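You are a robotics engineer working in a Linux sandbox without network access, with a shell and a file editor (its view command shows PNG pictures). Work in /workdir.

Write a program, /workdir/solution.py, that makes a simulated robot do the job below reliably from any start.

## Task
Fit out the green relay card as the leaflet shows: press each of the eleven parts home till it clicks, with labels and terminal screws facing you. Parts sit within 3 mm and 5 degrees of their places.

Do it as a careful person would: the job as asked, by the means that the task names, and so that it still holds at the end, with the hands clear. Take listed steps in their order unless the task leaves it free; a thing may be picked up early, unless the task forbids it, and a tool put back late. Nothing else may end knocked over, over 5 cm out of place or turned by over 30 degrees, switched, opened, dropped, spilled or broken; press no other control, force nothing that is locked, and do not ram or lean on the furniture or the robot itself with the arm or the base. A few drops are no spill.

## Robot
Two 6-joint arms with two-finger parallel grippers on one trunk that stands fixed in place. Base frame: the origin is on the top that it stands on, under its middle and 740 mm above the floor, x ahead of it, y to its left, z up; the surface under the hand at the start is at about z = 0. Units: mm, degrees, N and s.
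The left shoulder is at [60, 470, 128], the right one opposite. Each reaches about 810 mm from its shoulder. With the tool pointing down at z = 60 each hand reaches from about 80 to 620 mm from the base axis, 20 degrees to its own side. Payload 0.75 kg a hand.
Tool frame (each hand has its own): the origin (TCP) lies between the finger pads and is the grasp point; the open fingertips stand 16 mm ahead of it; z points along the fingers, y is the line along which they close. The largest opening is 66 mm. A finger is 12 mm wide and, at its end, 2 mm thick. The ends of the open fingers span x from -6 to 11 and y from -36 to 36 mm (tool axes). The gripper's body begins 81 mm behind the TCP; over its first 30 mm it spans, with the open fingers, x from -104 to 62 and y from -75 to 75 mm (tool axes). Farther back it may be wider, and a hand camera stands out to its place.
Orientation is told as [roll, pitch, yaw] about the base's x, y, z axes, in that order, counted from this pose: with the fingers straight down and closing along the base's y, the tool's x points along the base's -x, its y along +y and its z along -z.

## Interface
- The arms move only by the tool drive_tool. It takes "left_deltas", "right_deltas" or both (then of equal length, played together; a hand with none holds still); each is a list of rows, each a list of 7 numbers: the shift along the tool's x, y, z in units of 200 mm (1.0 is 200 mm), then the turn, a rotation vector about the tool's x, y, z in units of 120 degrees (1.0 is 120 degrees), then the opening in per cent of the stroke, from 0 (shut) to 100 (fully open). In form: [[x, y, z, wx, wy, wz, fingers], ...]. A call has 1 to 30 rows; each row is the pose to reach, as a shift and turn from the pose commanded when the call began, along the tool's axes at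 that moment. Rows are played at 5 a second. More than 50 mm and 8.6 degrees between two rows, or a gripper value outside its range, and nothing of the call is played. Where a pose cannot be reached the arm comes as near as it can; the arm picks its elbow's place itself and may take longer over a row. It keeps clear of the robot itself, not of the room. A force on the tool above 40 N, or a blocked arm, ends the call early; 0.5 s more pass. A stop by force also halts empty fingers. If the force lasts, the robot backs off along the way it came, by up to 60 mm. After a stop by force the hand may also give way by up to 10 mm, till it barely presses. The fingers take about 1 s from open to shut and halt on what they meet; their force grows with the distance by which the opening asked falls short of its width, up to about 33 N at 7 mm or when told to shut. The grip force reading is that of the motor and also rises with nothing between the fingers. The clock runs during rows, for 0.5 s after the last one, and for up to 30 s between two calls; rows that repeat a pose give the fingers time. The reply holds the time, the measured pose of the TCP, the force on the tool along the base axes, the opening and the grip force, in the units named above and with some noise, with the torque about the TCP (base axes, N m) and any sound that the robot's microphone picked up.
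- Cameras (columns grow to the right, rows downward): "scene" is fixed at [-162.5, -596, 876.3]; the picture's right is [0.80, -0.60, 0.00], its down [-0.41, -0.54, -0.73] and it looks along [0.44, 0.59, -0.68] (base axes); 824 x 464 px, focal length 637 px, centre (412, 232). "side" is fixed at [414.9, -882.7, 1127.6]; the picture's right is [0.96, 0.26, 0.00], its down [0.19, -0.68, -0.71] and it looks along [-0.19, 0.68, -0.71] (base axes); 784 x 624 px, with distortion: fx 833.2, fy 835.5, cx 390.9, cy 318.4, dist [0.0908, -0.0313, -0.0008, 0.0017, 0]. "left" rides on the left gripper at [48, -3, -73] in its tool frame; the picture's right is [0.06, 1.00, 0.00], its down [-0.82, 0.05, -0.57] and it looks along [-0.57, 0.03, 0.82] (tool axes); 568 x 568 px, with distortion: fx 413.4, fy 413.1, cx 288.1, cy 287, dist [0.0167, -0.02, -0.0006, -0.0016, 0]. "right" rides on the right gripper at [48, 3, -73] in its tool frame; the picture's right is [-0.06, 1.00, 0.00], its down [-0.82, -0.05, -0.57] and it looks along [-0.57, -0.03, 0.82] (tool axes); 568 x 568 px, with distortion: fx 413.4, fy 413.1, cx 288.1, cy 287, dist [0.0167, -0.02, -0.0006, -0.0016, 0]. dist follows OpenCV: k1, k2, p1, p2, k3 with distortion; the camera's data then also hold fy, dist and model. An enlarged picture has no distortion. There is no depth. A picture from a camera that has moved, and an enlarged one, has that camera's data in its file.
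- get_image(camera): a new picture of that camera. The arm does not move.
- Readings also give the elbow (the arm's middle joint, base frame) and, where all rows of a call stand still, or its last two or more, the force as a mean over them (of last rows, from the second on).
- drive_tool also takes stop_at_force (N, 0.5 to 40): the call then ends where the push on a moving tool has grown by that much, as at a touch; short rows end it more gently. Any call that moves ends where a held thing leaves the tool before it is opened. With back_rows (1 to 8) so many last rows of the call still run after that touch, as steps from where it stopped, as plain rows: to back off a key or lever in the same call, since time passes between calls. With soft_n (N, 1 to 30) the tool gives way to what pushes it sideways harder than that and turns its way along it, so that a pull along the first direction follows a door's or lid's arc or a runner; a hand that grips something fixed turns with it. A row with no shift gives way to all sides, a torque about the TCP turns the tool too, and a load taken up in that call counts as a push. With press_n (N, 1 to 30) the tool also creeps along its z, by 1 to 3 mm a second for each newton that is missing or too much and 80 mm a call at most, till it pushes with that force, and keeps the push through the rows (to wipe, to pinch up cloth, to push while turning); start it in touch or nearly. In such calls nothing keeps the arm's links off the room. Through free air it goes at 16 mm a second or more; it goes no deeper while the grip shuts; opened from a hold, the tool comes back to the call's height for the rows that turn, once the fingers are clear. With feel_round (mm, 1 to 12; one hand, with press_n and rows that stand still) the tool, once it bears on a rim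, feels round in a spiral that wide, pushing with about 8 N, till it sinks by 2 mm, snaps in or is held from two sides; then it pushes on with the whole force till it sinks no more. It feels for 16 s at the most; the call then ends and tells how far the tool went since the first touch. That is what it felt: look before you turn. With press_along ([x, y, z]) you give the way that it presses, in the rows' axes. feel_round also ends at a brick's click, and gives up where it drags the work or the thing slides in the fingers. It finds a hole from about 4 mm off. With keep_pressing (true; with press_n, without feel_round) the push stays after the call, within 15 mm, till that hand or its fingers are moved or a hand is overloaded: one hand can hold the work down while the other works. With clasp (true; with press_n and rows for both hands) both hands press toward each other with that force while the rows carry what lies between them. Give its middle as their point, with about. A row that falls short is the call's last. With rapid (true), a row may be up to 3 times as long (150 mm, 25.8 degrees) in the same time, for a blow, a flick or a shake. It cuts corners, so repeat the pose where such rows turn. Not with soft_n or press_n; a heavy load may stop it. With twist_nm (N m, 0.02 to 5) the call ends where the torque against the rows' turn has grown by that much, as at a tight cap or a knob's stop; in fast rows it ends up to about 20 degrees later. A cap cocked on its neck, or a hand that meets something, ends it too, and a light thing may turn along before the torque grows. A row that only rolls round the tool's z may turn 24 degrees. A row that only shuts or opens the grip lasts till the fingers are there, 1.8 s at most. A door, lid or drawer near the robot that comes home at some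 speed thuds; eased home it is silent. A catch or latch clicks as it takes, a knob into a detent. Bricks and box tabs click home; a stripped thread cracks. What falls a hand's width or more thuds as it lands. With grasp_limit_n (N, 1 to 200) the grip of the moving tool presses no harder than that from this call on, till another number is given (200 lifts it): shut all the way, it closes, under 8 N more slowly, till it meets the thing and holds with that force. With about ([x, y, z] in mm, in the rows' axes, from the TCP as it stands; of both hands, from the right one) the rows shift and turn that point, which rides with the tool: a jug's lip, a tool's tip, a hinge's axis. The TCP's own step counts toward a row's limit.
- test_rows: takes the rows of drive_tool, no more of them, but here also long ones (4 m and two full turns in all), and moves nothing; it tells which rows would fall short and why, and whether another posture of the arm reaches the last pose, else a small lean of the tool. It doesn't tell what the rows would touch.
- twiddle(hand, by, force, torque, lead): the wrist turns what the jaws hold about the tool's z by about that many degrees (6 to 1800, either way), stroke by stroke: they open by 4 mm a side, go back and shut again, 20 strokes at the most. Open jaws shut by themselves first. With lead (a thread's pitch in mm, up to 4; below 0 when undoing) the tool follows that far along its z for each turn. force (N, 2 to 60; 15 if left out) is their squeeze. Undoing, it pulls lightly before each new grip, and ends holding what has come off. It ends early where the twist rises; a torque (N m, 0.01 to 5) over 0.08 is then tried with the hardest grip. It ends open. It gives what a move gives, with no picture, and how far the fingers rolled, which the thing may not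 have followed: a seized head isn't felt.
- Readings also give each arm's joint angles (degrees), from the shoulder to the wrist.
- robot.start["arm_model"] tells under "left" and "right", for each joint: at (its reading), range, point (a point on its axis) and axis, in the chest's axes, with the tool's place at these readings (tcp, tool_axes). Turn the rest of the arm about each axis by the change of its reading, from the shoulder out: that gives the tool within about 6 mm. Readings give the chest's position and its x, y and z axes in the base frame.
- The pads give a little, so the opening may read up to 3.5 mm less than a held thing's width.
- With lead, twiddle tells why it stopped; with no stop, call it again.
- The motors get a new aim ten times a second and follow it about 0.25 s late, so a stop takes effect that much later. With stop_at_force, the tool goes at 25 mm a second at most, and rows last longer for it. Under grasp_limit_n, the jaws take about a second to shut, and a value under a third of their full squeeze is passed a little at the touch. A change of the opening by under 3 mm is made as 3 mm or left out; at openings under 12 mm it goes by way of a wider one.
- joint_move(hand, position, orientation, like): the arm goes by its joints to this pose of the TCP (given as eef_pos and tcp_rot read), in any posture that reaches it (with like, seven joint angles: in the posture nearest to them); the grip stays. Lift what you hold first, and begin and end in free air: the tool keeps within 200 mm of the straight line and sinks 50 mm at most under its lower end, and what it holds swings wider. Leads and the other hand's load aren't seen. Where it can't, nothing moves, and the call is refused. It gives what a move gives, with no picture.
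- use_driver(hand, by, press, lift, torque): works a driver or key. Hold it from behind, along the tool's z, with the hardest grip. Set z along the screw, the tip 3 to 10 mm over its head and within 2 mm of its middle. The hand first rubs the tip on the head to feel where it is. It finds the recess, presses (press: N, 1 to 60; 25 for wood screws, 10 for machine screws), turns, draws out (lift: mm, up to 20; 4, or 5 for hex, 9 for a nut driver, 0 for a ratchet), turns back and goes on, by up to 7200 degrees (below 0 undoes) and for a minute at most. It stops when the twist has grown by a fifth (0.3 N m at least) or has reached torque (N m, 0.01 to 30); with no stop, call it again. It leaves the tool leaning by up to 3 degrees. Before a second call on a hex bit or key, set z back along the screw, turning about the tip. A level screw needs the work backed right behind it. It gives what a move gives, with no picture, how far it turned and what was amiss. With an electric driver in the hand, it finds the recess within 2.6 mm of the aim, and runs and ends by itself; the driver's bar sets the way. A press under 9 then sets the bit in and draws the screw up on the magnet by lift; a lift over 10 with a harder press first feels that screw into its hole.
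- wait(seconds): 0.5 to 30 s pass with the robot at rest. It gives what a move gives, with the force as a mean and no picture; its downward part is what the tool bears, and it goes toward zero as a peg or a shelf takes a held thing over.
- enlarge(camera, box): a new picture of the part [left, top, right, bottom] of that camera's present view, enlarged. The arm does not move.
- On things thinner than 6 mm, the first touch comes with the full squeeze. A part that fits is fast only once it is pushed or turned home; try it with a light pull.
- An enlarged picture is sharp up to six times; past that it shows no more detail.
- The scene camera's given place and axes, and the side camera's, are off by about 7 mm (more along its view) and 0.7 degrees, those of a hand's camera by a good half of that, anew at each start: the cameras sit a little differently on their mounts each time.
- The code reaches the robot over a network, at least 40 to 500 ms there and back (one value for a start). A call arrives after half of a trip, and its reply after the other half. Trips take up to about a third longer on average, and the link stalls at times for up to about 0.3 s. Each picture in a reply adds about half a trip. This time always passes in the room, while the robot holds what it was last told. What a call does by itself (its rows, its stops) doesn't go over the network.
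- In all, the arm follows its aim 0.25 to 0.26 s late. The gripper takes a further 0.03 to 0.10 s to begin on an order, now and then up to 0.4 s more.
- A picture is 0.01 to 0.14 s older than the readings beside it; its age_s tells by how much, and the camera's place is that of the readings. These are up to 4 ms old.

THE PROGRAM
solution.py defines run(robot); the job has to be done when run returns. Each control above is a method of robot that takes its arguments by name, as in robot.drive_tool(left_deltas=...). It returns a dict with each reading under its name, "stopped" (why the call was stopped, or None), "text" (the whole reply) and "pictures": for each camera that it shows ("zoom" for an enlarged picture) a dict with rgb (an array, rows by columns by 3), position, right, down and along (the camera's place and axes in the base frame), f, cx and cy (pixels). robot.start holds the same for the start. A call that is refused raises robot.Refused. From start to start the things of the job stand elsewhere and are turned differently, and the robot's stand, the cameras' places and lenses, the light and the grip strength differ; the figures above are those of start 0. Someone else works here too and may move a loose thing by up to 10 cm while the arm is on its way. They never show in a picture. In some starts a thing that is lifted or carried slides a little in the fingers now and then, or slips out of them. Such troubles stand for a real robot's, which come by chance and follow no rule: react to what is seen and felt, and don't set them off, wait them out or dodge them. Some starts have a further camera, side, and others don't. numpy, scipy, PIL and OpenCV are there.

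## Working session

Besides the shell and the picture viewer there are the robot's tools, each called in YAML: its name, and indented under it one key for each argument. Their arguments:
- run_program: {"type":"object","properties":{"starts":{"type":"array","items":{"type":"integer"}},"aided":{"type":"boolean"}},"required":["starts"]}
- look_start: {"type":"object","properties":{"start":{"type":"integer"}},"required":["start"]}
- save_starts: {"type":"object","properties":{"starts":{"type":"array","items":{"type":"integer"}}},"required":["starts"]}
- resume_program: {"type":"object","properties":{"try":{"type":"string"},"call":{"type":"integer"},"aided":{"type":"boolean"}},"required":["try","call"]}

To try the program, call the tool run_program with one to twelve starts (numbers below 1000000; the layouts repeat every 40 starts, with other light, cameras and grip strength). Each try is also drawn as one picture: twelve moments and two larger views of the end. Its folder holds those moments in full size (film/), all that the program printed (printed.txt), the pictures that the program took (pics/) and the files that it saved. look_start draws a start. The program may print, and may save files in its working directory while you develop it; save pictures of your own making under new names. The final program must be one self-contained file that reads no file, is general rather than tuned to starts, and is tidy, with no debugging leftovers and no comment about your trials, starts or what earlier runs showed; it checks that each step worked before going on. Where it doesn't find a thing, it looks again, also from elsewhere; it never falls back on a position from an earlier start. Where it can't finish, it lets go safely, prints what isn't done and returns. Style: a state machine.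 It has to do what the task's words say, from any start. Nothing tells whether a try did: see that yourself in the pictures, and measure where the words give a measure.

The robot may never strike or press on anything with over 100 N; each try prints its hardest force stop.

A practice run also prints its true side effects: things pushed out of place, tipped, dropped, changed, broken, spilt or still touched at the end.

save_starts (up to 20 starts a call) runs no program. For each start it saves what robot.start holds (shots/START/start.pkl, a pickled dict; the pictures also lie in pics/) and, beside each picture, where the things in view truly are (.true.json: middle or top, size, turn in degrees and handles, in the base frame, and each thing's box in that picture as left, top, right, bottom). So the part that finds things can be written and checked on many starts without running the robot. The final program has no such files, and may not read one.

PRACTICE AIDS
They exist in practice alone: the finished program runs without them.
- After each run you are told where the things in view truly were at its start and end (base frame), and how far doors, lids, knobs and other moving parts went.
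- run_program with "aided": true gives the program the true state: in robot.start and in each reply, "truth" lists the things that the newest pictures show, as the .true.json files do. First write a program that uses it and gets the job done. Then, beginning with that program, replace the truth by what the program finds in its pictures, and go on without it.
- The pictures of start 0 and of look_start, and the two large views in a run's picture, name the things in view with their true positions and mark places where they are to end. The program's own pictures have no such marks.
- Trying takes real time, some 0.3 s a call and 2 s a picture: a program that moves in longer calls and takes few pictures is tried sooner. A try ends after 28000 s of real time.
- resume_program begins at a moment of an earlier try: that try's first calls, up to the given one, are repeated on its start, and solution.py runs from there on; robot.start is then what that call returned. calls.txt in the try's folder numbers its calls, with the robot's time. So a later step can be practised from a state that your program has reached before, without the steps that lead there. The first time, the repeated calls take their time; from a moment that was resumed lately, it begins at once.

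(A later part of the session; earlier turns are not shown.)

run_program:
  starts: [510,511,486,481,489,497,502,518]

```text
start 510: the program ran to its end; ended at 896 s after 498 calls; force stops 0; side effects: none; picture: runs/053_start510/film.png
truly, at the start (base frame, mm): plug-in relay middle [254.0, 399.0, 21.0], turned 115.0 degrees; plug-in relay middle [394.0, 92.0, 21.0], turned -165.0 degrees; plug-in relay middle [389.0, 11.0, 21.0], turned 59.0 degrees; timer module middle [101.0, 308.0, 24.0], turned 63.0 degrees; processor module middle [271.0, 258.0, 11.0], turned -158.0 degrees; orange terminal block middle [133.0, -113.0, 12.0], turned 138.0 degrees; green terminal block middle [135.0, -13.0, 8.0], turned -44.0 degrees; grey terminal block middle [81.0, -197.0, 12.0], turned 1.0 degrees; red fuse middle [254.0, -76.0, 7.0], turned 89.0 degrees; beige fuse middle [147.0, -144.0, 10.0], turned -83.0 degrees; fuse cover middle [114.0, -53.0, 16.0], turned -153.0 degrees; parts holder middle [310.0, -135.0, 7.0], turned -90.0 degrees; leaflet middle [546.0, 74.0, 133.0], turned -89.0 degrees; scrap tray middle [280.0, -365.0, 15.0], turned -90.0 degrees
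truly, at the end (base frame, mm): plug-in relay middle [310.0, 157.0, 41.0], turned -90.0 degrees; plug-in relay middle [310.0, -17.0, 41.0], turned -90.0 degrees; plug-in relay middle [310.0, 99.0, 41.0], turned -90.0 degrees; timer module middle [310.0, 41.0, 44.0], turned -90.0 degrees; processor module middle [252.0, 15.0, 27.0], turned -90.0 degrees; orange terminal block middle [189.0, 155.0, 31.0], turned -90.0 degrees; green terminal block middle [189.0, 90.0, 31.0], turned -90.0 degrees; grey terminal block middle [189.0, 5.0, 31.0], turned -90.0 degrees; red fuse middle [252.0, 145.0, 31.0], turned 90.0 degrees; beige fuse middle [252.0, 119.0, 31.0], turned 90.0 degrees; fuse cover middle [252.0, 132.0, 32.0], turned 90.0 degrees; clogged element middle [390.0, -440.0, 18.0], turned 90.0 degrees; scrap tray middle [280.0, -365.0, 15.0], turned -90.0 degrees; leaflet middle [541.0, -560.0, 133.0], turned -90.0 degrees; parts holder middle [310.0, -135.0, 7.0], turned -90.0 degrees
All eleven parts are home.

start 511: the program ran to its end; ended at 933 s after 531 calls; force stops 1, the hardest at 40 N; side effects: none; picture: runs/053_start511/film.png
truly, at the start (base frame, mm): plug-in relay middle [324.0, 264.0, 21.0], turned -119.0 degrees; plug-in relay middle [394.0, 247.0, 21.0], turned 9.0 degrees; plug-in relay middle [211.0, 226.0, 21.0], turned -115.0 degrees; timer module middle [189.0, 161.0, 24.0], turned -52.0 degrees; processor module middle [298.0, 400.0, 11.0], turned -81.0 degrees; orange terminal block middle [413.0, 12.0, 12.0], turned -81.0 degrees; green terminal block middle [423.0, 144.0, 8.0], turned -175.0 degrees; grey terminal block middle [412.0, -26.0, 12.0], turned 156.0 degrees; red fuse middle [350.0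, -72.0, 3.0], turned -94.0 degrees; beige fuse middle [177.0, -156.0, 3.0], turned -94.0 degrees; fuse cover middle [450.0, -314.0, 16.0], turned 108.0 degrees; parts holder middle [360.0, -135.0, 7.0], turned -90.0 degrees; leaflet middle [587.0, 93.0, 133.0], turned -87.0 degrees; scrap tray middle [330.0, -365.0, 15.0], turned -90.0 degrees
truly, at the end (base frame, mm): plug-in relay middle [360.0, 99.0, 41.0], turned -90.0 degrees; plug-in relay middle [360.0, -17.0, 41.0], turned -90.0 degrees; plug-in relay middle [360.0, 157.0, 41.0], turned -90.0 degrees; timer module middle [360.0, 41.0, 44.0], turned -90.0 degrees; processor module middle [302.0, 15.0, 27.0], turned -90.0 degrees; orange terminal block middle [239.0, 155.0, 31.0], turned -90.0 degrees; green terminal block middle [239.0, 90.0, 31.0], turned -90.0 degrees; grey terminal block middle [239.0, 5.0, 31.0], turned -90.0 degrees; red fuse middle [302.0, 145.0, 31.0], turned -90.0 degrees; beige fuse middle [302.0, 119.0, 31.0], turned 90.0 degrees; fuse cover middle [302.0, 132.0, 32.0], turned -90.0 degrees; scrap tray middle [330.0, -365.0, 15.0], turned -90.0 degrees; clogged element middle [440.0, -440.0, 18.0], turned 90.0 degrees; leaflet middle [591.0, -560.0, 133.0], turned -90.0 degrees; parts holder middle [360.0, -135.0, 7.0], turned -90.0 degrees
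red fuse: it has slid too far in the fingers
All eleven parts are home.

start 486: the program ran to its end; ended at 871 s after 538 calls; force stops 0; side effects: none; picture: runs/053_start486/film.png
truly, at the start (base frame, mm): plug-in relay middle [138.0, 268.0, 21.0], turned 91.0 degrees; plug-in relay middle [321.0, 279.0, 21.0], turned 93.0 degrees; plug-in relay middle [388.0, 57.0, 21.0], turned -178.0 degrees; timer module middle [67.0, 293.0, 24.0], turned 54.0 degrees; processor module middle [390.0, 289.0, 11.0], turned -105.0 degrees; orange terminal block middle [436.0, -258.0, 12.0], turned -4.0 degrees; green terminal block middle [224.0, -85.0, 8.0], turned 72.0 degrees; grey terminal block middle [141.0, -180.0, 12.0], turned -47.0 degrees; red fuse middle [398.0, -80.0, 3.0], turned -161.0 degrees; beige fuse middle [181.0, -133.0, 3.0], turned 98.0 degrees; fuse cover middle [146.0, -239.0, 16.0], turned -170.0 degrees; parts holder middle [310.0, -135.0, 7.0], turned -90.0 degrees; leaflet middle [536.0, 51.0, 133.0], turned -89.0 degrees; scrap tray middle [280.0, -365.0, 15.0], turned -90.0 degrees; clogged element middle [390.0, -440.0, 18.0], turned 90.0 degrees
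truly, at the end (base frame, mm): plug-in relay middle [310.0, -17.0, 41.0], turned -90.0 degrees; plug-in relay middle [310.0, 99.0, 41.0], turned -90.0 degrees; plug-in relay middle [310.0, 157.0, 41.0], turned -90.0 degrees; timer module middle [310.0, 41.0, 44.0], turned -90.0 degrees; processor module middle [252.0, 15.0, 27.0], turned -90.0 degrees; orange terminal block middle [189.0, 155.0, 31.0], turned -90.0 degrees; green terminal block middle [189.0, 90.0, 31.0], turned -90.0 degrees; grey terminal block middle [189.0, 5.0, 31.0], turned -90.0 degrees; red fuse middle [252.0, 145.0, 32.0], turned -90.0 degrees; beige fuse middle [252.0, 119.0, 31.0], turned 90.0 degrees; fuse cover middle [252.0, 132.0, 32.0], turned 90.0 degrees; clogged element middle [390.0, -440.0, 18.0], turned 90.0 degrees; scrap tray middle [280.0, -365.0, 15.0], turned -90.0 degrees; leaflet middle [541.0, -560.0, 133.0], turned -90.0 degrees; parts holder middle [310.0, -135.0, 7.0], turned -90.0 degrees
fuse cover: it is not where it was thought to be
All eleven parts are home.

start 481: the program ran to its end; ended at 801 s after 475 calls; force stops 0; side effects: none; picture: runs/053_start481/film.png
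truly, at the start (base frame, mm): plug-in relay middle [94.0, 122.0, 21.0], turned -151.0 degrees; plug-in relay middle [506.0, 343.0, 21.0], turned 137.0 degrees; plug-in relay middle [385.0, 85.0, 21.0], turned 112.0 degrees; timer module middle [170.0, 350.0, 24.0], turned -11.0 degrees; processor module middle [151.0, 246.0, 11.0], turned 71.0 degrees; orange terminal block middle [353.0, -188.0, 12.0], turned 48.0 degrees; green terminal block middle [414.0, -4.0, 8.0], turned 122.0 degrees; grey terminal block middle [304.0, -209.0, 12.0], turned 82.0 degrees; red fuse middle [271.0, -74.0, 4.0], turned -176.0 degrees; beige fuse middle [358.0, -66.0, 3.0], turned 14.0 degrees; fuse cover middle [425.0, -213.0, 16.0], turned -122.0 degrees; parts holder middle [310.0, -135.0, 7.0], turned -90.0 degrees; leaflet middle [541.0, 70.0, 133.0], turned -90.0 degrees; scrap tray middle [280.0, -365.0, 15.0], turned -90.0 degrees; clogged element middle [390.0, -440.0, 18.0], turned 90.0 degrees
truly, at the end (base frame, mm): plug-in relay middle [310.0, -17.0, 41.0], turned -90.0 degrees; plug-in relay middle [310.0, 157.0, 41.0], turned -90.0 degrees; plug-in relay middle [310.0, 99.0, 41.0], turned -90.0 degrees; timer module middle [310.0, 41.0, 44.0], turned -90.0 degrees; processor module middle [252.0, 15.0, 27.0], turned -90.0 degrees; orange terminal block middle [189.0, 155.0, 31.0], turned -90.0 degrees; green terminal block middle [189.0, 90.0, 31.0], turned -90.0 degrees; grey terminal block middle [189.0, 5.0, 31.0], turned -90.0 degrees; red fuse middle [252.0, 145.0, 32.0], turned -90.0 degrees; beige fuse middle [252.0, 119.0, 31.0], turned 90.0 degrees; fuse cover middle [252.0, 132.0, 32.0], turned -90.0 degrees; clogged element middle [390.0, -440.0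, 18.0], turned 90.0 degrees; scrap tray middle [280.0, -365.0, 15.0], turned -90.0 degrees; leaflet middle [541.0, -560.0, 133.0], turned -90.0 degrees; parts holder middle [310.0, -135.0, 7.0], turned -90.0 degrees
All eleven parts are home.

start 489: the program ran to its end; ended at 908 s after 494 calls; force stops 0; side effects: none; picture: runs/053_start489/film.png
truly, at the start (base frame, mm): plug-in relay middle [453.0, 31.0, 21.0], turned 96.0 degrees; plug-in relay middle [458.0, 201.0, 21.0], turned -64.0 degrees; plug-in relay middle [156.0, 353.0, 21.0], turned 79.0 degrees; timer module middle [135.0, 266.0, 24.0], turned -155.0 degrees; processor module middle [196.0, 284.0, 11.0], turned -104.0 degrees; orange terminal block middle [204.0, -194.0, 12.0], turned 68.0 degrees; green terminal block middle [292.0, -276.0, 8.0], turned 16.0 degrees; grey terminal block middle [448.0, -248.0, 12.0], turned 123.0 degrees; red fuse middle [354.0, -202.0, 3.0], turned -83.0 degrees; beige fuse middle [316.0, -194.0, 3.0], turned -111.0 degrees; fuse cover middle [178.0, -89.0, 16.0], turned -56.0 degrees; parts holder middle [360.0, -135.0, 7.0], turned -90.0 degrees; scrap tray middle [330.0, -365.0, 15.0], turned -90.0 degrees; leaflet middle [599.0, 96.0, 133.0], turned -90.0 degrees; clogged element middle [440.0, -440.0, 18.0], turned 90.0 degrees
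truly, at the end (base frame, mm): plug-in relay middle [360.0, 157.0, 41.0], turned -90.0 degrees; plug-in relay middle [360.0, 99.0, 41.0], turned -90.0 degrees; plug-in relay middle [360.0, -17.0, 41.0], turned -90.0 degrees; timer module middle [360.0, 41.0, 44.0], turned -90.0 degrees; processor module middle [302.0, 15.0, 27.0], turned -90.0 degrees; orange terminal block middle [239.0, 155.0, 31.0], turned -90.0 degrees; green terminal block middle [239.0, 90.0, 31.0], turned -90.0 degrees; grey terminal block middle [239.0, 5.0, 31.0], turned -90.0 degrees; red fuse middle [302.0, 145.0, 31.0], turned -90.0 degrees; beige fuse middle [302.0, 119.0, 31.0], turned 90.0 degrees; fuse cover middle [302.0, 132.0, 32.0], turned -90.0 degrees; scrap tray middle [330.0, -365.0, 15.0], turned -90.0 degrees; clogged element middle [440.0, -440.0, 18.0], turned 90.0 degrees; leaflet middle [591.0, -560.0, 133.0], turned -90.0 degrees; parts holder middle [360.0, -135.0, 7.0], turned -90.0 degrees
processor module: the hand was stopped on its way: stopped in row 5 (left hand): the held thing left the tool; the commanded pose is now the measured one
All eleven parts are home.

start 497: the program ran to its end; ended at 867 s after 534 calls; force stops 0; side effects: none; picture: runs/053_start497/film.png
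truly, at the start (base frame, mm): plug-in relay middle [407.0, 166.0, 21.0], turned 43.0 degrees; plug-in relay middle [237.0, 284.0, 21.0], turned -7.0 degrees; plug-in relay middle [86.0, 312.0, 21.0], turned -176.0 degrees; timer module middle [342.0, 326.0, 24.0], turned 47.0 degrees; processor module middle [412.0, 373.0, 11.0], turned 7.0 degrees; orange terminal block middle [67.0, -108.0, 12.0], turned 110.0 degrees; green terminal block middle [190.0, -119.0, 8.0], turned 113.0 degrees; grey terminal block middle [326.0, 239.0, 12.0], turned -31.0 degrees; red fuse middle [357.0, 22.0, 3.0], turned -1.0 degrees; beige fuse middle [469.0, -210.0, 3.0], turned -159.0 degrees; fuse cover middle [347.0, -222.0, 16.0], turned -35.0 degrees; parts holder middle [310.0, -135.0, 7.0], turned -90.0 degrees; leaflet middle [553.0, 88.0, 133.0], turned -90.0 degrees; scrap tray middle [280.0, -365.0, 15.0], turned -90.0 degrees
truly, at the end (base frame, mm): plug-in relay middle [310.0, 99.0, 41.0], turned -90.0 degrees; plug-in relay middle [310.0, 157.0, 41.0], turned -90.0 degrees; plug-in relay middle [310.0, -17.0, 41.0], turned -90.0 degrees; timer module middle [310.0, 41.0, 44.0], turned -90.0 degrees; processor module middle [252.0, 15.0, 27.0], turned -90.0 degrees; orange terminal block middle [189.0, 155.0, 31.0], turned -90.0 degrees; green terminal block middle [189.0, 90.0, 31.0], turned -90.0 degrees; grey terminal block middle [189.0, 5.0, 31.0], turned -90.0 degrees; red fuse middle [252.0, 145.0, 31.0], turned -90.0 degrees; beige fuse middle [252.0, 119.0, 31.0], turned 90.0 degrees; fuse cover middle [252.0, 132.0, 32.0], turned -90.0 degrees; clogged element middle [390.0, -440.0, 18.0], turned 90.0 degrees; scrap tray middle [280.0, -365.0,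 15.0], turned -90.0 degrees; leaflet middle [541.0, -560.0, 133.0], turned -90.0 degrees; parts holder middle [310.0, -135.0, 7.0], turned -90.0 degrees
green terminal block: the hand was stopped on its way: stopped in row 5 (left hand): the held thing left the tool; the commanded pose is now the measured one
All eleven parts are home.

start 502: the program ran to its end; ended at 1071 s after 575 calls; force stops 0; side effects: none; picture: runs/053_start502/film.png
truly, at the start (base frame, mm): plug-in relay middle [232.0, 252.0, 21.0], turned -38.0 degrees; plug-in relay middle [356.0, 233.0, 21.0], turned 100.0 degrees; plug-in relay middle [89.0, 231.0, 21.0], turned 83.0 degrees; timer module middle [332.0, 432.0, 24.0], turned -66.0 degrees; processor module middle [460.0, 346.0, 11.0], turned -157.0 degrees; orange terminal block middle [328.0, -213.0, 12.0], turned -108.0 degrees; green terminal block middle [116.0, -86.0, 8.0], turned 59.0 degrees; grey terminal block middle [323.0, -84.0, 8.0], turned 50.0 degrees; red fuse middle [144.0, -77.0, 3.0], turned 157.0 degrees; beige fuse middle [379.0, -39.0, 3.0], turned 26.0 degrees; fuse cover middle [423.0, -269.0, 16.0], turned 40.0 degrees; parts holder middle [310.0, -135.0, 7.0], turned -90.0 degrees; leaflet middle [526.0, 63.0, 133.0], turned -89.0 degrees; scrap tray middle [280.0, -365.0, 15.0], turned -90.0 degrees; clogged element middle [390.0, -440.0, 18.0], turned 90.0 degrees
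truly, at the end (base frame, mm): plug-in relay middle [310.0, 99.0, 41.0], turned -90.0 degrees; plug-in relay middle [310.0, 157.0, 41.0], turned -90.0 degrees; plug-in relay middle [310.0, -17.0, 41.0], turned -90.0 degrees; timer module middle [310.0, 41.0, 44.0], turned -90.0 degrees; processor module middle [252.0, 15.0, 27.0], turned -90.0 degrees; orange terminal block middle [189.0, 155.0, 31.0], turned -90.0 degrees; green terminal block middle [189.0, 90.0, 31.0], turned -90.0 degrees; grey terminal block middle [189.0, 5.0, 31.0], turned -90.0 degrees; red fuse middle [252.0, 145.0, 31.0], turned -90.0 degrees; beige fuse middle [252.0, 119.0, 31.0], turned 90.0 degrees; fuse cover middle [252.0, 132.0, 32.0], turned 90.0 degrees; clogged element middle [390.0, -440.0, 18.0], turned 90.0 degrees; scrap tray middle [280.0, -365.0, 15.0], turned -90.0 degrees; leaflet middle [541.0, -560.0, 133.0], turned -90.0 degrees; parts holder middle [310.0, -135.0, 7.0], turned -90.0 degrees
All eleven parts are home.

start 518: the program ran to its end; ended at 716 s after 456 calls; force stops 0; side effects: none; picture: runs/053_start518/film.png
truly, at the start (base frame, mm): plug-in relay middle [270.0, 238.0, 21.0], turned 148.0 degrees; plug-in relay middle [422.0, 152.0, 21.0], turned 149.0 degrees; plug-in relay middle [395.0, 336.0, 21.0], turned 21.0 degrees; timer module middle [312.0, 376.0, 24.0], turned -143.0 degrees; processor module middle [85.0, 180.0, 11.0], turned -174.0 degrees; orange terminal block middle [429.0, -26.0, 12.0], turned -106.0 degrees; green terminal block middle [184.0, -59.0, 8.0], turned -152.0 degrees; grey terminal block middle [436.0, -190.0, 12.0], turned 5.0 degrees; red fuse middle [381.0, -203.0, 3.0], turned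 -144.0 degrees; beige fuse middle [450.0, -277.0, 3.0], turned -93.0 degrees; fuse cover middle [215.0, -151.0, 16.0], turned -82.0 degrees; parts holder middle [360.0, -135.0, 7.0], turned -90.0 degrees; leaflet middle [579.0, 82.0, 133.0], turned -89.0 degrees; scrap tray middle [330.0, -365.0, 15.0], turned -90.0 degrees; clogged element middle [440.0, -440.0, 18.0], turned 90.0 degrees
truly, at the end (base frame, mm): plug-in relay middle [360.0, 99.0, 41.0], turned -90.0 degrees; plug-in relay middle [360.0, 157.0, 41.0], turned -90.0 degrees; plug-in relay middle [360.0, -17.0, 41.0], turned -90.0 degrees; timer module middle [360.0, 41.0, 44.0], turned -90.0 degrees; processor module middle [302.0, 15.0, 27.0], turned -90.0 degrees; orange terminal block middle [239.0, 155.0, 31.0], turned -90.0 degrees; green terminal block middle [239.0, 90.0, 31.0], turned -90.0 degrees; grey terminal block middle [239.0, 5.0, 31.0], turned -90.0 degrees; red fuse middle [302.0, 145.0, 31.0], turned -90.0 degrees; beige fuse middle [302.0, 119.0, 31.0], turned 90.0 degrees; fuse cover middle [302.0, 132.0, 32.0], turned -90.0 degrees; scrap tray middle [330.0, -365.0, 15.0], turned -90.0 degrees; clogged element middle [440.0, -440.0, 18.0], turned 90.0 degrees; leaflet middle [591.0, -560.0, 133.0], turned -90.0 degrees; parts holder middle [360.0, -135.0, 7.0], turned -90.0 degrees
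relay: the hand is held off its place
All eleven parts are home.
```

```bash
cd /workdir; ls runs/053_start511 runs/053_start511/film; grep -n -i "stop" runs/053_start511/calls.txt | cut -c1-260 | head -20; head -c 1500 runs/053_start511/calls.txt; cat dev/tr.sh
```

```text
runs/053_start511:
calls.txt
film
film.png
pics
printed.txt
solution.py

runs/053_start511/film:
00_0s.png
01_42s.png
02_64s.png
03_103s.png
04_172s.png
05_218s.png
06_308s.png
07_382s.png
08_531s.png
09_731s.png
10_814s.png
11_933s.png
1 1.4 s joint_move
2 3.8 s joint_move
3 6.8 s drive_tool
4 7.7 s joint_move
5 8.9 s wait
6 9.2 s enlarge
7 13.1 s drive_tool
8 14.1 s joint_move
9 15.3 s wait
10 15.5 s enlarge
11 19.6 s drive_tool
12 20.6 s joint_move
13 21.8 s wait
14 22.0 s enlarge
15 26.0 s drive_tool
16 26.9 s joint_move
17 28.2 s wait
18 28.4 s enlarge
19 35.0 s drive_tool
20 36.0 s joint_move
21 37.2 s wait
22 37.4 s enlarge
23 42.1 s drive_tool
24 43.1 s joint_move
25 44.3 s wait
26 44.6 s enlarge
27 46.7 s drive_tool
28 47.7 s joint_move
29 49.0 s wait
30 49.2 s enlarge
31 53.7 s drive_tool
32 54.7 s joint_move
33 55.9 s wait
34 56.2 s enlarge
35 59.0 s drive_tool
36 59.9 s joint_move
37 61.1 s wait
38 61.4 s enlarge
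39 64.4 s drive_tool
40 65.3 s joint_move
41 66.6 s wait
42 66.8 s enlarge
43 72.7 s drive_tool
44 73.6 s joint_move
45 74.8 s wait
46 75.1 s enlarge
47 78.8 s drive_tool
48 79.7 s joint_move
49 81.0 s wait
50 81.2 s enlarge
51 85.0 s drive_tool
52 85.9 s joint_move
53 87.1 s wait
54 87.4 s enlarge
55 90.7 s drive_tool
56 91.6 s joint_move
57 92.9 s wait
58 93.1 s enlarge
59 96.8 s drive_tool
60 97.8 s joint_move
61 99.0 s wait
62 99.3 s enlarge
63 103.3 s drive_tool
64 104.3 s joint_move
65 105.5 s wait
66 105.8 s enlarge
67 107.8 s drive_tool
68 108.8 s joint_move
69 110.0 s wait
70 110.3 s enlarge
71 114.8 s drive_tool
72 115.7 s joint_move
73 117.0 s wait
74 117.2 s enlarge
75 120.0 s drive_tool
76 121.0 s joint_move
77 122.2 s wait
78 122.5 s enlarge
79 127.3 s drive_tool
80 128.2 s#!/bin/bash
# context before each trouble: run, lines before
for d in /workdir/runs/$1*; do echo "=== $d"; grep -v -E "snap [0-9]+ |== (CHOOSE|SEARCH|ENTER|PRESS |RELEASE|VERIFY|RECOVER|SET_DOWN|BACK|INSP|PICK|CARRY)|lifted|register q=0.00" $d/log.txt | sed -E 's/^ *[0-9]+ //; s/stopped=None//; s/trim=\[[^]]*\] //; s/support=[0-9.]+//; s/terminal block/t/; s/the hand was stopped//' | grep -B${2:-5} -A${3:-0} -E "TROUBLE|Traceback" | cut -c1-135; done
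```

View /workdir/runs/053_start511/film.png

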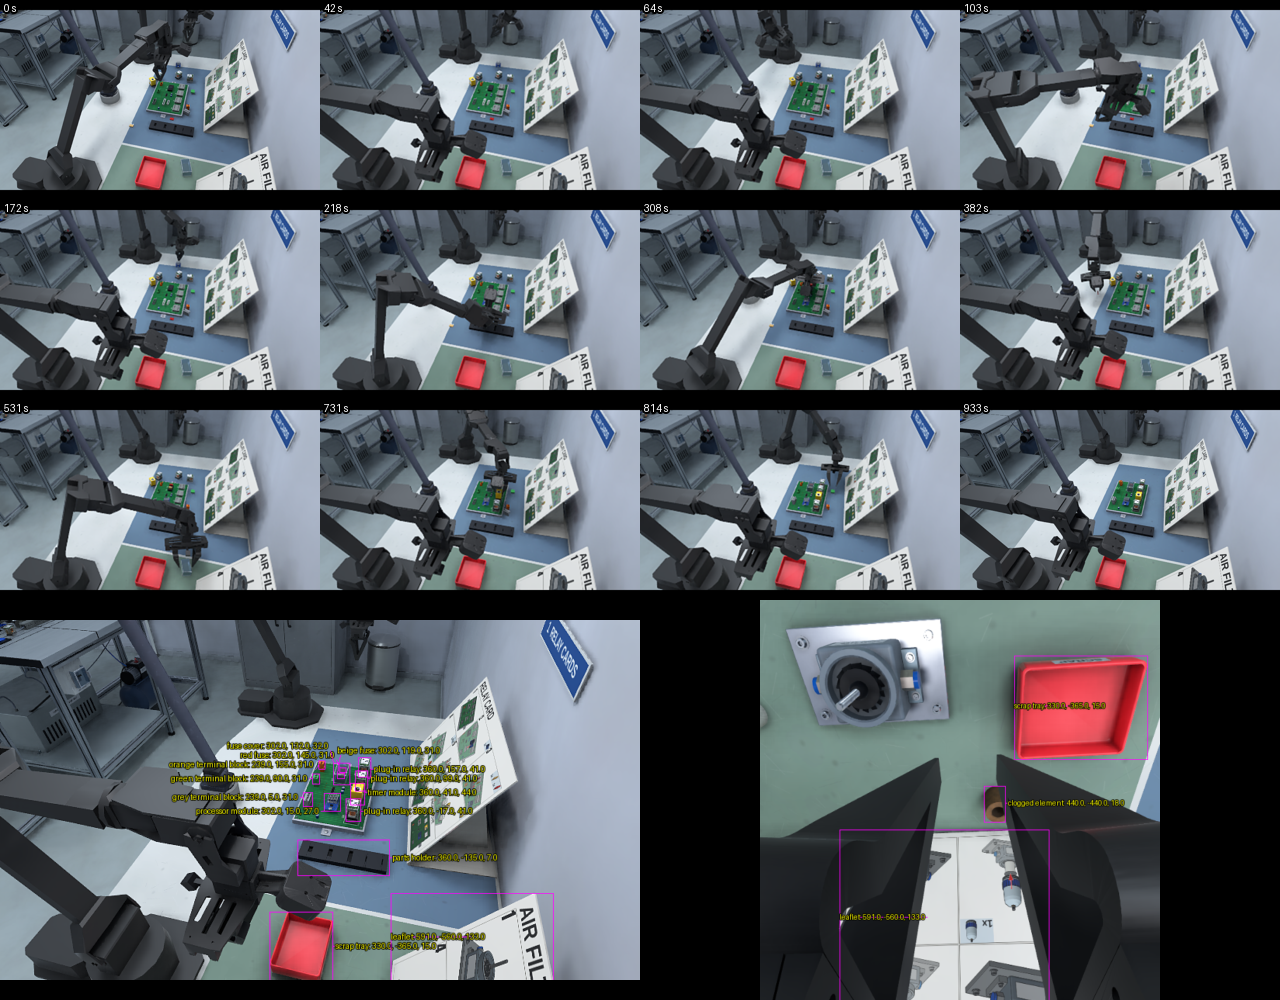

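```bash
cd /workdir/src; cat s50_arm.py s80_handle.py
```

```text
from s45_room import *
from s30_vision import *
from s40_kin import *


# ---------------------------------------------------------------- driving an arm

ROW_SHIFT, ROW_TURN, MOST_ROWS = 200.0, 120 * DEG, 30
FINGER_GIVE = 0.036  # by how many mm a newton the fingers stand wider than is read
STIFFNESS = np.array([43, 265, 227, 78, 37, 10.4]) * 1000  # of the joints, in N mm a radian


class Trouble(Exception):
    """A step did not work out."""


def camera_pose(data):
    left, _, right = np.linalg.svd(np.stack([data['right'], data['down'], data['along']], 1))
    return pose(left @ right, data['position'])


def line(start, goal, stride):
    """Poses along a straight line, at most stride mm apart."""
    step = difference(goal, start)
    count = int(max(norm(step[:3]) / stride, norm(step[3:]) / (7 * DEG))) + 1
    return [nudge(start, step * (k + 1) / count) for k in range(count)]


class Arm:
    """One arm and its camera.  All poses are true ones: the readings' errors are taken out."""

    def __init__(self, robot, side):
        self.robot, self.side, self.other = robot, side, None
        self.linkage = Linkage(robot.start['arm_model'][side], robot.start['chest position'])
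        self.offsets, self.local_offsets, self.turning = np.zeros((3, 6))
        self.opening, self.heard, self.balance = FULL_GAP, '', np.ones(3)
        self.foot = self.linkage.shoulder * (1, 1, 0)
        self.barred = [rod(self.foot, self.foot + 84 * EZ, 118), rod(self.foot, self.foot + 300 * EZ, 70)]
        self.read(robot.start)
        self.command = self.reading
        self.goal = self.tool
        self.lens = Picture(robot.start['pictures'][side])
        self.told_mount = inv(self.reading) @ camera_pose(robot.start['pictures'][side])
        self.mount = self.told_mount

    def read(self, reply):
        angles = reply[self.side + '_tcp_rot']
        self.reading = pose(Rotation.from_euler('xyz', angles, degrees=True).as_matrix() @ FINGERS_DOWN,
                            reply[self.side + '_eef_pos'])
        self.read_joints = self.joints_at(self.reading, self.linkage.angles(reply[self.side + '_joint angles']))
        self.gap, self.squeeze = reply[self.side + '_finger_gap'], reply[self.side + '_finger_force']
        self.force = np.array(reply[self.side + '_contact_force'])
        self.heard += ''.join(row for row in reply['text'].splitlines() if row.startswith('heard'))

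    def joints_at(self, reading, near):
        """The joint readings, with their rounding made good from the pose that was read."""
        weights = np.array([1, 1, 1, 100, 100, 100])
        slopes = self.linkage.jacobian(near) * weights[:, None]
        miss = difference(reading, self.linkage.tool(near)) * weights
        return near + np.linalg.solve(slopes.T @ slopes + 2500 * np.eye(6), slopes.T @ miss)

    @property
    def joints(self):
        return self.read_joints + self.offsets + self.local_offsets

    @property
    def tool(self):
        return self.linkage.tool(self.joints)

    def trailing(self, joints):
        """How far the joints stay off their aims, by their friction and the way they last turned."""
        stretch = (norm((self.linkage.tool(joints) @ (0, 0, -170, 1))[:2] - self.linkage.shoulder[:2]) - 290) / 200
        sag = np.array([0, 0.67 + 0.52 * stretch, 0.42, 0, 0, 0])
        friction = np.array([0.16, 0.56 + 0.28 * stretch, 0.43, 0.17, 0.21, 0.14])
        return (sag - friction * self.turning) * DEG

    def command_for(self, goal, push=(0, 0, 0), point=TIP):
        """The command that brings the tool from its last goal to this one, and pushes there with a force."""
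        joints, before = self.linkage.solve(np.array([goal, self.goal]))
        if not np.isfinite(joints - before).all():
            raise Trouble('a pose is out of reach')
        self.turning = np.clip(self.turning + (joints - before) / (0.1 * DEG), -1, 1)
        self.goal = goal
        give = np.array(push) @ self.linkage.jacobian(joints, apply(goal, point))[:3] / STIFFNESS
        return self.linkage.tool(joints + give - self.trailing(joints) - self.offsets - self.local_offsets)

    def barred_at(self, tool):
        """Where the zone that the robot bars round the arm's foot truly lies, for a hand near this pose."""
        error = tool @ inv(self.linkage.tool(self.linkage.solve(tool) - self.offsets))
        return [Block(error @ block.frame, block.half, block.rounding + 2) for block in self.barred]

    def rows(self, commands):
        steps = [difference(inv(self.command) @ command, np.eye(4)) for command in commands]
        return {self.side + '_deltas': [[*step[:3] / ROW_SHIFT, *step[3:] / ROW_TURN, 100 * self.opening / FULL_GAP]
                                        for step in steps]}

    def may_go(self, goal):
        """Whether the robot lets the hand go straight to a pose near by."""
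        aim = self.command @ inv(self.tool) @ goal
        return 'fall short' not in self.robot.test_rows(**self.rows(line(self.command, aim, 10)))['text']

    def play(self, aims, rest=0):
        """Sends these commands, and stays at the last for some rows.  Gives why the arm was stopped, or None."""
        commands = [self.command]
        for aim in aims:
            commands += line(commands[-1], aim, 48)
        commands = commands[1:] + commands[-1:] * rest
        for first in range(0, len(commands), MOST_ROWS):
            batch = commands[first:first + MOST_ROWS]
            reply = self.robot.drive_tool(**self.rows(batch))
            self.command = batch[-1]
            self.read(reply)
            if reply['stopped'] or 'out of reach' in reply['text']:
                DEV('STOP', [row for row in reply['text'].splitlines() if 'reach' in row])
                self.other.read(reply)
                for arm in (self, self.other):
                    arm.command = arm.reading
                    arm.jump(arm.tool)
                return reply['stopped'] or 'out of reach'
        return None

    def drive(self, goals, rest=0):
        """Goes through these poses, from where the hand truly is."""
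        self.goal, self.turning = self.tool, np.zeros(6)
        return self.play([self.command_for(goal) for goal in goals], rest)

    def move(self, *goals, stride=6, rest=0):
        """Goes to these poses one after the other, in straight lines."""
        stopped = self.drive([step for a, b in zip((self.tool, *goals), goals) for step in line(a, b, stride)], rest)
        if stopped:
            raise Trouble('the hand was stopped: ' + stopped)

    def push(self, forces, point):
        """Pushes on what it touches with these forces in turn, at a point on the tool, straight below its last goal."""
        goal = shift(0, 0, -self.miss(point)[2] - 2) @ self.goal
        self.goal, self.turning = self.tool, np.zeros(6)
        return self.play([self.command_for(goal, force, point) for force in forces], 1)

    def miss(self, point=TIP):
        """How far a point on the tool is short of its goal."""
        return apply(self.goal, point) - apply(self.tool, point)

    def line_up(self, goal, tolerance, point=TIP):
        """Goes to goal, and on again till a point on the tool is near enough over its place."""
        for allowance in (1, 1.2, 1.4, 1.6):
            far = norm((apply(goal, point) - apply(self.tool, point))[:2]) > 8
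            self.move(*[shift(0, 0, 6) @ goal] * int(far), goal, rest=1)
            DEV('   line up', self.miss(point), force=self.force)
            if norm(self.miss(point) * (1, 1, 0.3)) < tolerance * allowance:
                return
            if norm(self.miss(point)) > 4 and norm(self.force) > 14:
                break
        if norm(self.miss(point)) > 4:
            raise Trouble('the hand is held off its place')

    def jump(self, goal):
        """Goes to a pose by the joints, after which the commanded pose is known exactly.  Gives whether it could."""
        command = self.command_for(goal)
        angles = Rotation.from_matrix(command[:3, :3] @ FINGERS_DOWN).as_euler('xyz', degrees=True)
        like = np.insert(self.linkage.solve(command) * self.linkage.signs / DEG, 2, 0)
        try:
            self.read(self.robot.joint_move(hand=self.side, position=command[:3, 3].tolist(),
                                            orientation=angles.tolist(), like=like.tolist()))
        except self.robot.Refused as refusal:
            DEV('JUMP REFUSED', refusal)
            return False
        self.command = command
        return True

    def grip(self, opening):
        self.opening = min(opening, FULL_GAP)
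        self.play([], 1)

    def look(self, points):
        """A view through the hand's camera, enlarged to these points if any are given."""
        self.read(self.robot.wait(seconds=0.5))
        size = self.lens.size
        low, high = 0 * size, size
        if points is not None:
            at = self.lens.pixels(apply(inv(self.tool @ self.mount), points))
            low, high = np.clip(at.min(0) - 10, 0, size), np.clip(at.max(0) + 10, 0, size)
        side = max((high - low).max(), size[0] / 6)
        corner = np.clip((low + high - side) / 2, 0, size - side)
        cutout = [int(value) for value in (*corner, *(corner + side))]
        data = self.robot.enlarge(camera=self.side, box=cutout)['pictures']['zoom']
        return self.placed(Shot(None, [Picture(data, self.balance)], arm=self, joints=self.read_joints,
                                gap=self.gap + FINGER_GIVE * self.squeeze))

    def anchor(self, shot, correction):
        """Takes it that the hand truly was where this correction puts it when it took the shot."""
        joints = self.linkage.solve(correction @ shot.tool)
        if np.isfinite(joints).all():
            self.local_offsets = (joints - shot.joints - self.offsets + np.pi) % (2 * np.pi) - np.pi
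        self.placed(shot)

    def placed(self, shot):
        """Sets where a shot was taken from, by the present calibration."""
        shot.tool = self.linkage.tool(shot.joints + self.offsets + self.local_offsets)
        shot.camera = shot.tool @ self.mount
        shot.blockers[:1] = [(finger_shape(shot.gap), shot.tool, 0.8)]
        return shot


@dataclass
class Shot(View):
    """A view from a hand's camera."""
    arm: Arm = None
    joints: np.ndarray = None
    gap: float = FULL_GAP
    tool: np.ndarray = None
from s75_plan import *


# ---------------------------------------------------------------- handling a part

MOST_PUSH = 28.0


def heights(frame, points):
    return apply(frame, points[:, :3])[:, 2]


def surroundings(shape, frame, border):
    return apply(frame, shape.middle) + (shape.radius + border) * spread_directions(20)


def pick(bench, part, move):
    """Takes a part off the table.  Gives it as a thing in the tool's frame."""
    arm, kind = move.arm, part.kind
    fingers = finger_balls(move.opening)
    goal = part.frame @ move.grasp
    up = way_out(goal)
    depth = (heights(part.frame, kind.shape.corners).max() - heights(goal, fingers).min()) / up[2]
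    arm.opening, arm.heard = move.opening, ''
    bench.go(arm, shift(up * (depth + 22)) @ goal)
    shot = bench.look(arm, surroundings(kind.shape, part.frame, 14))
    view = among(shot, bench.known(part), part.middle, kind.shape.radius + 10)
    rating, frame = rated([view], kind, part.frame, belief((4, 4, 2), (DEG, DEG, 3 * DEG)))
    DEV('pregrasp', rating, difference(frame, part.frame))
    SNAP(f'pregrasp {rating:.2f}', view, kind.shape, frame)
    if rating < 0.42 or kind.gap(frame, part.frame)[1] > 12 * DEG or abs(frame[2, 3] - part.frame[2, 3]) > 7:
        raise Trouble('it no longer lies as it did')

    goal = frame @ move.grasp
    if not arm.may_go(goal):
        raise Trouble('the hand may not go where it would take it')
    play = (move.opening - move.hold.width) / 2
    arm.line_up(shift(up * (depth + 2)) @ goal, min(play / 2.5, kind.shape.radius / 12))
    above_table = heights(part.frame @ move.grasp, fingers).min()
    further = above_table + 1.2 if above_table < 1.5 else 0
    arm.move(shift(-up * further) @ goal)
    DEV('down', arm.miss(), further=further, force=arm.force)
    if -arm.miss()[2] > 3 + further:
        raise Trouble('the fingers did not get down beside it')
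    held = inv(arm.tool) @ frame
    arm.grip(0)
    DEV('shut', arm.gap, arm.squeeze, arm.miss(), width=move.hold.width)
    arm.move(shift(up * (depth + 8)) @ arm.tool, stride=9)
    DEV('lifted', arm.gap, arm.squeeze)
    if not holding(arm, move.hold):
        raise Trouble('the fingers did not get hold of it')
    return Thing(kind.shape, centred(held, move.hold))


def holding(arm, hold):
    return max(hold.width - 5, 1) < arm.gap < hold.width + 3


def centred(held, hold):
    """A part's pose in the tool's frame once the fingers have squared it up."""
    normal = held[:3, hold.axis] * np.sign(held[1, hold.axis])
    middle = apply(held, hold.middle)
    return pose(rot(np.cross(normal, EY)), middle * (1, 0, 1)) @ shift(-middle) @ held


def held_pose(shot, kind, hold, before):
    """A rating and the pose, in the tool's frame, for the part that a shot shows between the fingers."""
    view = View(shot.camera, shot.pictures, [(finger_shape(hold.width + 1.6), shot.tool, 0.1)])
    sight = np.r_[unit(apply(shot.tool @ before, kind.shape.middle) - shot.camera[:3, 3]), 0, 0, 0]

    def reading(angle, slide, freedom):
        start = shot.tool @ pose(rot(EY * angle * DEG), TIP + slide) @ shift(-TIP) @ before
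        at_tips = carry(start[:3, 3], apply(shot.tool, TIP), np.eye(3))
        prior = belief((1.5, 0.4, 1.5), np.array([1, freedom, 1]) * DEG, shot.tool[:3, :3]) + 2 * np.outer(sight, sight)
        rating, frame = rated([view], kind, start, at_tips.T @ prior @ at_tips, 2.8)
        slip = np.array(kind.gap(inv(shot.tool) @ frame, before))
        return rating - min(slip @ (0.012, 0.004 / DEG), 0.16), rating, inv(shot.tool) @ frame

    ways = [reading(0, 0, 1.5)] + [reading(angle, 0, 8) for angle in (0, -6, 6)]
    if max(way[0] for way in ways) < 0.72:
        ways += [reading(angle, 4 * slide, 8) for angle in (0, -15, 15, -30, 30) for slide in (0, EX, -EX, EZ, -EZ)]
    DEV('   ways', len(ways), first=ways[0][1])
    return max(ways, key=lambda way: way[0])[1:]


def check_load(bench, move, kind, load):
    """Looks how the part sits in the fingers, and where the card is."""
    arm = move.arm
    if not holding(arm, move.hold):
        raise Trouble('it has slipped out of the fingers')
    shot = bench.look(arm, surroundings(load.shape, arm.tool @ load.frame, 45 if move.seats else 10))
    if move.seats and not bench.register(shot, load):
        raise Trouble('the card does not show as it should')
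    rating, frame = held_pose(shot, kind, move.hold, load.frame)
    DEV('in hand', rating, slip=difference(frame, load.frame), gap=arm.gap)
    SNAP(f'held {rating:.2f}', View(shot.camera, shot.pictures), kind.shape, shot.tool @ frame)
    if rating < 0.38:
        raise Trouble('it has turned in the fingers')
    load.frame = frame


def let_go(arm, opening):
    """Opens the fingers and draws them off the part."""
    arm.drive([arm.tool], 1)
    arm.grip(opening)
    arm.move(shift(way_out(arm.tool) * 35) @ arm.tool, stride=7)


def set_down(part, move, load):
    """Lays the held part on the table."""
    arm = move.arm
    goal = move.target @ inv(load.frame)
    goal[2, 3] += max(-clearance(goal, finger_balls(move.opening), [])[0], 0)
    arm.move(shift(0, 0, 6) @ goal, shift(0, 0, -1) @ goal, stride=3)
    DEV('set down', arm.miss(), force=arm.force)
    part.frame = arm.tool @ load.frame
    part.frame[2, 3] -= heights(part.frame, part.shape.corners).min()
    let_go(arm, move.hold.width + 14)


def put_down_here(bench, arm, load):
    """Lowers what a hand holds onto whatever is below it, and lets it go."""
    points = np.vstack([hand_balls(arm.gap), balls(apply(load.frame, load.shape.corners), 0)])
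    tools = np.array([shift(0, 0, -depth) @ arm.tool for depth in np.arange(arm.tool[2, 3] + 1)])
    arm.move(tools[np.argmax(clearance(tools, points, bench.fixed_blocks()) < 1)])
    let_go(arm, arm.gap + 12)


def seat_error(kind, frame, seat):
    """How a pose differs from the seated one, along the card's axes."""
    errors = [difference(inv(seat) @ frame @ twin, np.eye(4)) for twin in kind.twins]
    return min(errors, key=lambda error: norm(error[3:]))


def is_in(kind, error):
    """Whether a part with this error is past the mouth of its socket."""
    return error[2] < kind.travel - kind.mouth and norm(error[:2]) < 3 and norm(error[3:]) < 15 * DEG


def has_clicked(arm):
    return arm.heard.rfind('snap') > arm.heard.rfind('pop')


def align(bench, move, kind, load, aside):
    """Brings the held part upright and just over its socket."""
    arm = move.arm
    for _ in range(3):
        check_load(bench, move, kind, load)
        goal = shift(aside) @ move.target @ inv(load.frame)
        if (slack(arm, arm.linkage.solve(goal)) < -4 * DEG
                or clearance(goal, hand_balls(move.hold.width), bench.fixed_blocks())[0] < -2):
            break
        if apart(goal, arm.tool)[1] < 5 * DEG:
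            hover = bench.card[:3, :3] @ kind.lead + (kind.travel + 3) * EZ
            return arm.line_up(shift(hover) @ goal, 0.9, load.frame[:3, 3])
        arm.move(shift(bench.card[:3, :3] @ kind.stage + (kind.travel + 10) * EZ) @ goal, rest=1)
    raise Trouble('it has slid too far in the fingers')


def enter(move, kind, load):
    """Lowers the part into its socket.  If it catches on the bevel, pushes it gently to all sides in turn."""
    arm, foot = move.arm, load.frame[:3, 3]
    over = shift(move.target[:3, :3] @ kind.lead * -0.85 - EZ) @ arm.goal
    arm.move(over, shift(0, 0, -3.2 - kind.mouth) @ over, stride=2)
    DEV('enter', seat_error(kind, arm.tool @ load.frame, move.target), force=arm.force)
    angles = np.arange(13.0)
    sideways = min(3.0, kind.force / 6) * np.minimum(np.minimum(angles + 1, angles[::-1]) / 2, 1)
    for _ in range(2):
        arm.push(np.c_[sideways * np.cos(angles), sideways * np.sin(angles), np.full(len(angles), -3.0)], foot)
        error = seat_error(kind, arm.tool @ load.frame, move.target)
        DEV('rocked', error, force=arm.force, gap=arm.gap)
        if has_clicked(arm) or is_in(kind, error):
            return True
        if error[2] > kind.travel - kind.mouth / 3:
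            break
    return False


def bear_down(arm, point, force):
    """Presses down at a point on the tool, harder whenever it sinks no more, till it clicks or slides aside."""
    level, last, most = force - 4, 0, min(force + 8, MOST_PUSH)
    for _ in range(16):
        if has_clicked(arm) or norm(arm.force) > 35 or norm(arm.miss(point)[:2]) > 3.5:
            return
        height = apply(arm.tool, point)[2]
        rising = [(0, 0, -value) for value in np.linspace(last, level, 2 + int(level - last) // 5)[1:]]
        wiggle = [(0.8 * np.cos(angle), 0.8 * np.sin(angle), -level) for angle in np.arange(4) * np.pi / 2]
        stopped = arm.push(rising + (wiggle + rising[-1:]) * int(level < 17), point)
        DEV('   press', float(level), np.r_[-arm.miss(point)[:2], apply(arm.tool, point)[2] - height], force=arm.force, gap=arm.gap, stopped=stopped)
        stuck = apply(arm.tool, point)[2] > height - 0.6
        if stopped or stuck and level == most:
            return
        last, level = level, min(level + stuck * force / 5, most)


def back_out(move, kind, load):
    """Draws the held part straight up out of its socket."""
    arm = move.arm
    height = seat_error(kind, arm.tool @ load.frame, move.target)[2]
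    arm.move(shift(0, 0, kind.travel + 10 - height) @ arm.tool, stride=4)


def press_by_fingertips(bench, part):
    """Presses a part that stands in its socket home with the shut fingers.  Gives the arm that did."""
    crown = apply(part.frame, part.kind.crown)
    tools = np.array([pose(bench.card[:3, :3] @ tool_axes(yaw * DEG), crown) @ shift(-TIP)
                      for yaw in range(0, 360, 30)])
    crosswise = np.abs(tools[:, :3, 0] @ bench.card[:3, 1])
    costs = [body_crowding(tools, strain(arm, tools, 0), bench.fixed_blocks(part)) + crosswise
             + norm(crown - arm.linkage.shoulder) / 200 for arm in bench.arms]
    side, index = np.unravel_index(np.argmin(costs), np.shape(costs))
    arm, goal = bench.arms[side], tools[index]
    arm.opening, arm.heard = 0, ''
    bench.go(arm, shift(0, 0, 20) @ goal)
    bench.register(bench.look(arm))
    arm.line_up(shift(0, 0, 4) @ goal, 1.2)
    arm.move(shift(0, 0, -2) @ goal, stride=2)
    bear_down(arm, TIP, part.kind.force + 3)
    arm.drive([arm.tool], 1)
    arm.move(shift(0, 0, 25) @ arm.tool)
    arm.grip(FULL_GAP)
    return arm


def measure_seat(bench, arm, part, seat):
    """Looks how a part sits on its socket.  Gives its error, or None if it does not show there."""
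    shot = bench.look(arm, surroundings(part.shape, seat, 35))
    bench.register(shot)
    view = among(shot, bench.known(part), part.middle, part.shape.radius + 10)
    rating, frame = max((rated([view], part.kind, start, belief((0.7, 0.7, 4), 2 * DEG))
                         for start in (seat, part.frame, shift(0, 0, 3) @ seat)), key=lambda way: way[0])
    DEV('seat', rating, seat_error(part.kind, frame, seat))
    SNAP(f'seat {rating:.2f}', view, part.shape, frame)
    if rating < 0.5:
        return None
    part.frame = frame
    return seat_error(part.kind, frame, seat)
```

```bash
cd /workdir; python - <<'E'
import glob
for d in sorted(glob.glob('runs/053*')):
    c=[l.split() for l in open(d+'/calls.txt')]
    print(d,[(c[i][0],c[i][1]) for i in range(2,len(c)-2) if c[i][3]=='drive_tool' and c[i+1][3]==c[i+2][3]=='joint_move'])
E
ls runs/053_start511/pics | grep png | tr '\n' ' '; cat dev/cover.py; cat dev/tile.py
```

```text
runs/053_start481 []
runs/053_start486 []
runs/053_start489 [('92', '179.7')]
runs/053_start497 [('444', '713.2')]
runs/053_start502 []
runs/053_start510 []
runs/053_start511 [('479', '847.0')]
runs/053_start518 []
000_left.png 000_right.png 000_scene.png 000_side.png 007_zoom.png 012_zoom.png 017_zoom.png 022_zoom.png 027_zoom.png 032_zoom.png 037_zoom.png 042_zoom.png 047_zoom.png 052_zoom.png 057_zoom.png 062_zoom.png 067_zoom.png 072_zoom.png 077_zoom.png 082_zoom.png 087_zoom.png 092_zoom.png 097_zoom.png 102_zoom.png 107_zoom.png 112_zoom.png 122_zoom.png 134_zoom.png 141_zoom.png 146_zoom.png 157_zoom.png 176_zoom.png 180_zoom.png 202_zoom.png 219_zoom.png 230_zoom.png 236_zoom.png 246_zoom.png 259_zoom.png 265_zoom.png 270_zoom.png 279_zoom.png 288_zoom.png 292_zoom.png 304_zoom.png 320_zoom.png 324_zoom.png 328_zoom.png 332_zoom.png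 343_zoom.png 357_zoom.png 363_zoom.png 367_zoom.png 377_zoom.png 386_zoom.png 390_zoom.png 395_zoom.png 404_zoom.png 416_zoom.png 420_zoom.png 424_zoom.png 434_zoom.png 444_zoom.png 448_zoom.png 452_zoom.png 462_zoom.png 471_zoom.png 475_zoom.png 481_zoom.png 491_zoom.png 501_zoom.png 507_zoom.png 512_zoom.png 521_zoom.png 536_zoom.png 541_zoom.png 545_zoom.png 553_zoom.png 557_zoom.png 561_zoom.png 572_zoom.png 581_zoom.png # cover.py RUN x,y,z [t0 t1]: crops round a point from all hand pictures that hold it
import sys,glob,json,cv2,numpy as np
def crops(run,P,t0=0,t1=1e9,half=60):
    d='/workdir/runs/'+run.replace('_','_start'); P=np.array(P,float)
    calls=[(int(l.split()[0]),float(l.split()[1])) for l in open(d+'/calls.txt') if 'enlarge' in l]
    files=sorted(glob.glob(d+'/pics/*_zoom.png'),key=lambda f:int(f.split('/')[-1].split('_')[0])); out=[]
    for (c,t),f in zip(calls,files):
        if not t0<=t<=t1: continue
        j=json.load(open(f.replace('.png','.json'))); v=P-j['position']; z=v@j['along']; u=np.array([v@j['right'],v@j['down']])*j['f']/z+(j['cx'],j['cy'])
        im=cv2.imread(f)
        if z<0 or u.min()<-10 or u.max()>im.shape[0]+10: continue
        sc=100/(half*j['f']/z); im=cv2.warpAffine(im,np.array([[sc,0,100-sc*u[0]],[0,sc,100-sc*u[1]]]),(200,200),flags=cv2.INTER_CUBIC)
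        cv2.putText(im,f'{run[4:]} #{c} {t:.0f}s',(2,12),0,.42,(0,255,255),1); out.append(im)
    return out
def sheet(ims,n=7):
    ims=ims+[0*ims[0]]*(-len(ims)%n); cv2.imwrite('/workdir/v/a.png',np.vstack([np.hstack(ims[i:i+n]) for i in range(0,len(ims),n)]))
if __name__=='__main__':
    sheet(crops(sys.argv[1],eval(sys.argv[2]),*map(float,sys.argv[3:])))
import sys,cv2,numpy as np,glob,pickle
# usage: tile.py run cols scale view[.pic] ...
run=glob.glob(f'/workdir/runs/{int(sys.argv[1]):03d}_*')[0]; cols=int(sys.argv[2]); sc=float(sys.argv[3])
ims=[]
for n in sys.argv[4:]:
    a=n.split('.'); v=pickle.load(open(f'{run}/view{int(a[0]):03d}.pkl','rb'))
    for k,p in enumerate(v['pics']):
        if len(a)>1 and k!=int(a[1]): continue
        im=p['rgb'][:,:,::-1].copy()
        im=cv2.resize(im,None,fx=sc,fy=sc,interpolation=cv2.INTER_AREA if sc<1 else cv2.INTER_CUBIC)
        cv2.putText(im,f'{a[0]}.{k}',(5,20),0,.6,(0,0,255),2); ims.append(im)
H=max(i.shape[0] for i in ims);W=max(i.shape[1] for i in ims)
ims=[cv2.copyMakeBorder(i,0,H-i.shape[0],0,W-i.shape[1],0) for i in ims]
while len(ims)%cols: ims.append(ims[0]*0)
cv2.imwrite('/workdir/v/a.png',np.vstack([np.hstack(ims[i:i+cols]) for i in range(0,len(ims),cols)]))
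```

```bash
cd /workdir; sed -n 462,492p runs/053_start511/calls.txt | tr '\n' ';'; python - <<'E'
import cv2,numpy as np
ims=[]
for n in (501,507,512,521,536,541):
    im=cv2.resize(cv2.imread(f'/workdir/runs/053_start511/pics/{n}_zoom.png'),(430,430),interpolation=cv2.INTER_AREA); cv2.putText(im,str(n),(4,18),0,.6,(0,255,255),2); ims.append(im)
cv2.imwrite('/workdir/v/a.png',np.vstack([np.hstack(ims[:3]),np.hstack(ims[3:])]))
E
```

```text
462 816.7 s enlarge;463 817.1 s test_rows;464 818.8 s drive_tool;465 820.0 s drive_tool;466 821.2 s drive_tool;467 822.3 s drive_tool;468 828.9 s drive_tool;469 829.9 s joint_move;470 831.1 s wait;471 831.4 s enlarge;472 833.1 s drive_tool;473 834.3 s drive_tool;474 836.2 s drive_tool;475 839.8 s drive_tool;476 842.3 s drive_tool;477 844.5 s drive_tool;478 845.7 s drive_tool;479 847.0 s drive_tool;480 847.9 s joint_move;481 848.9 s joint_move;482 850.0 s drive_tool;483 851.2 s drive_tool;484 853.2 s drive_tool;485 854.4 s wait;486 854.7 s enlarge;487 857.4 s drive_tool;488 858.4 s joint_move;489 859.6 s wait;490 859.8 s enlarge;491 866.3 s drive_tool;492 867.3 s joint_move;
```

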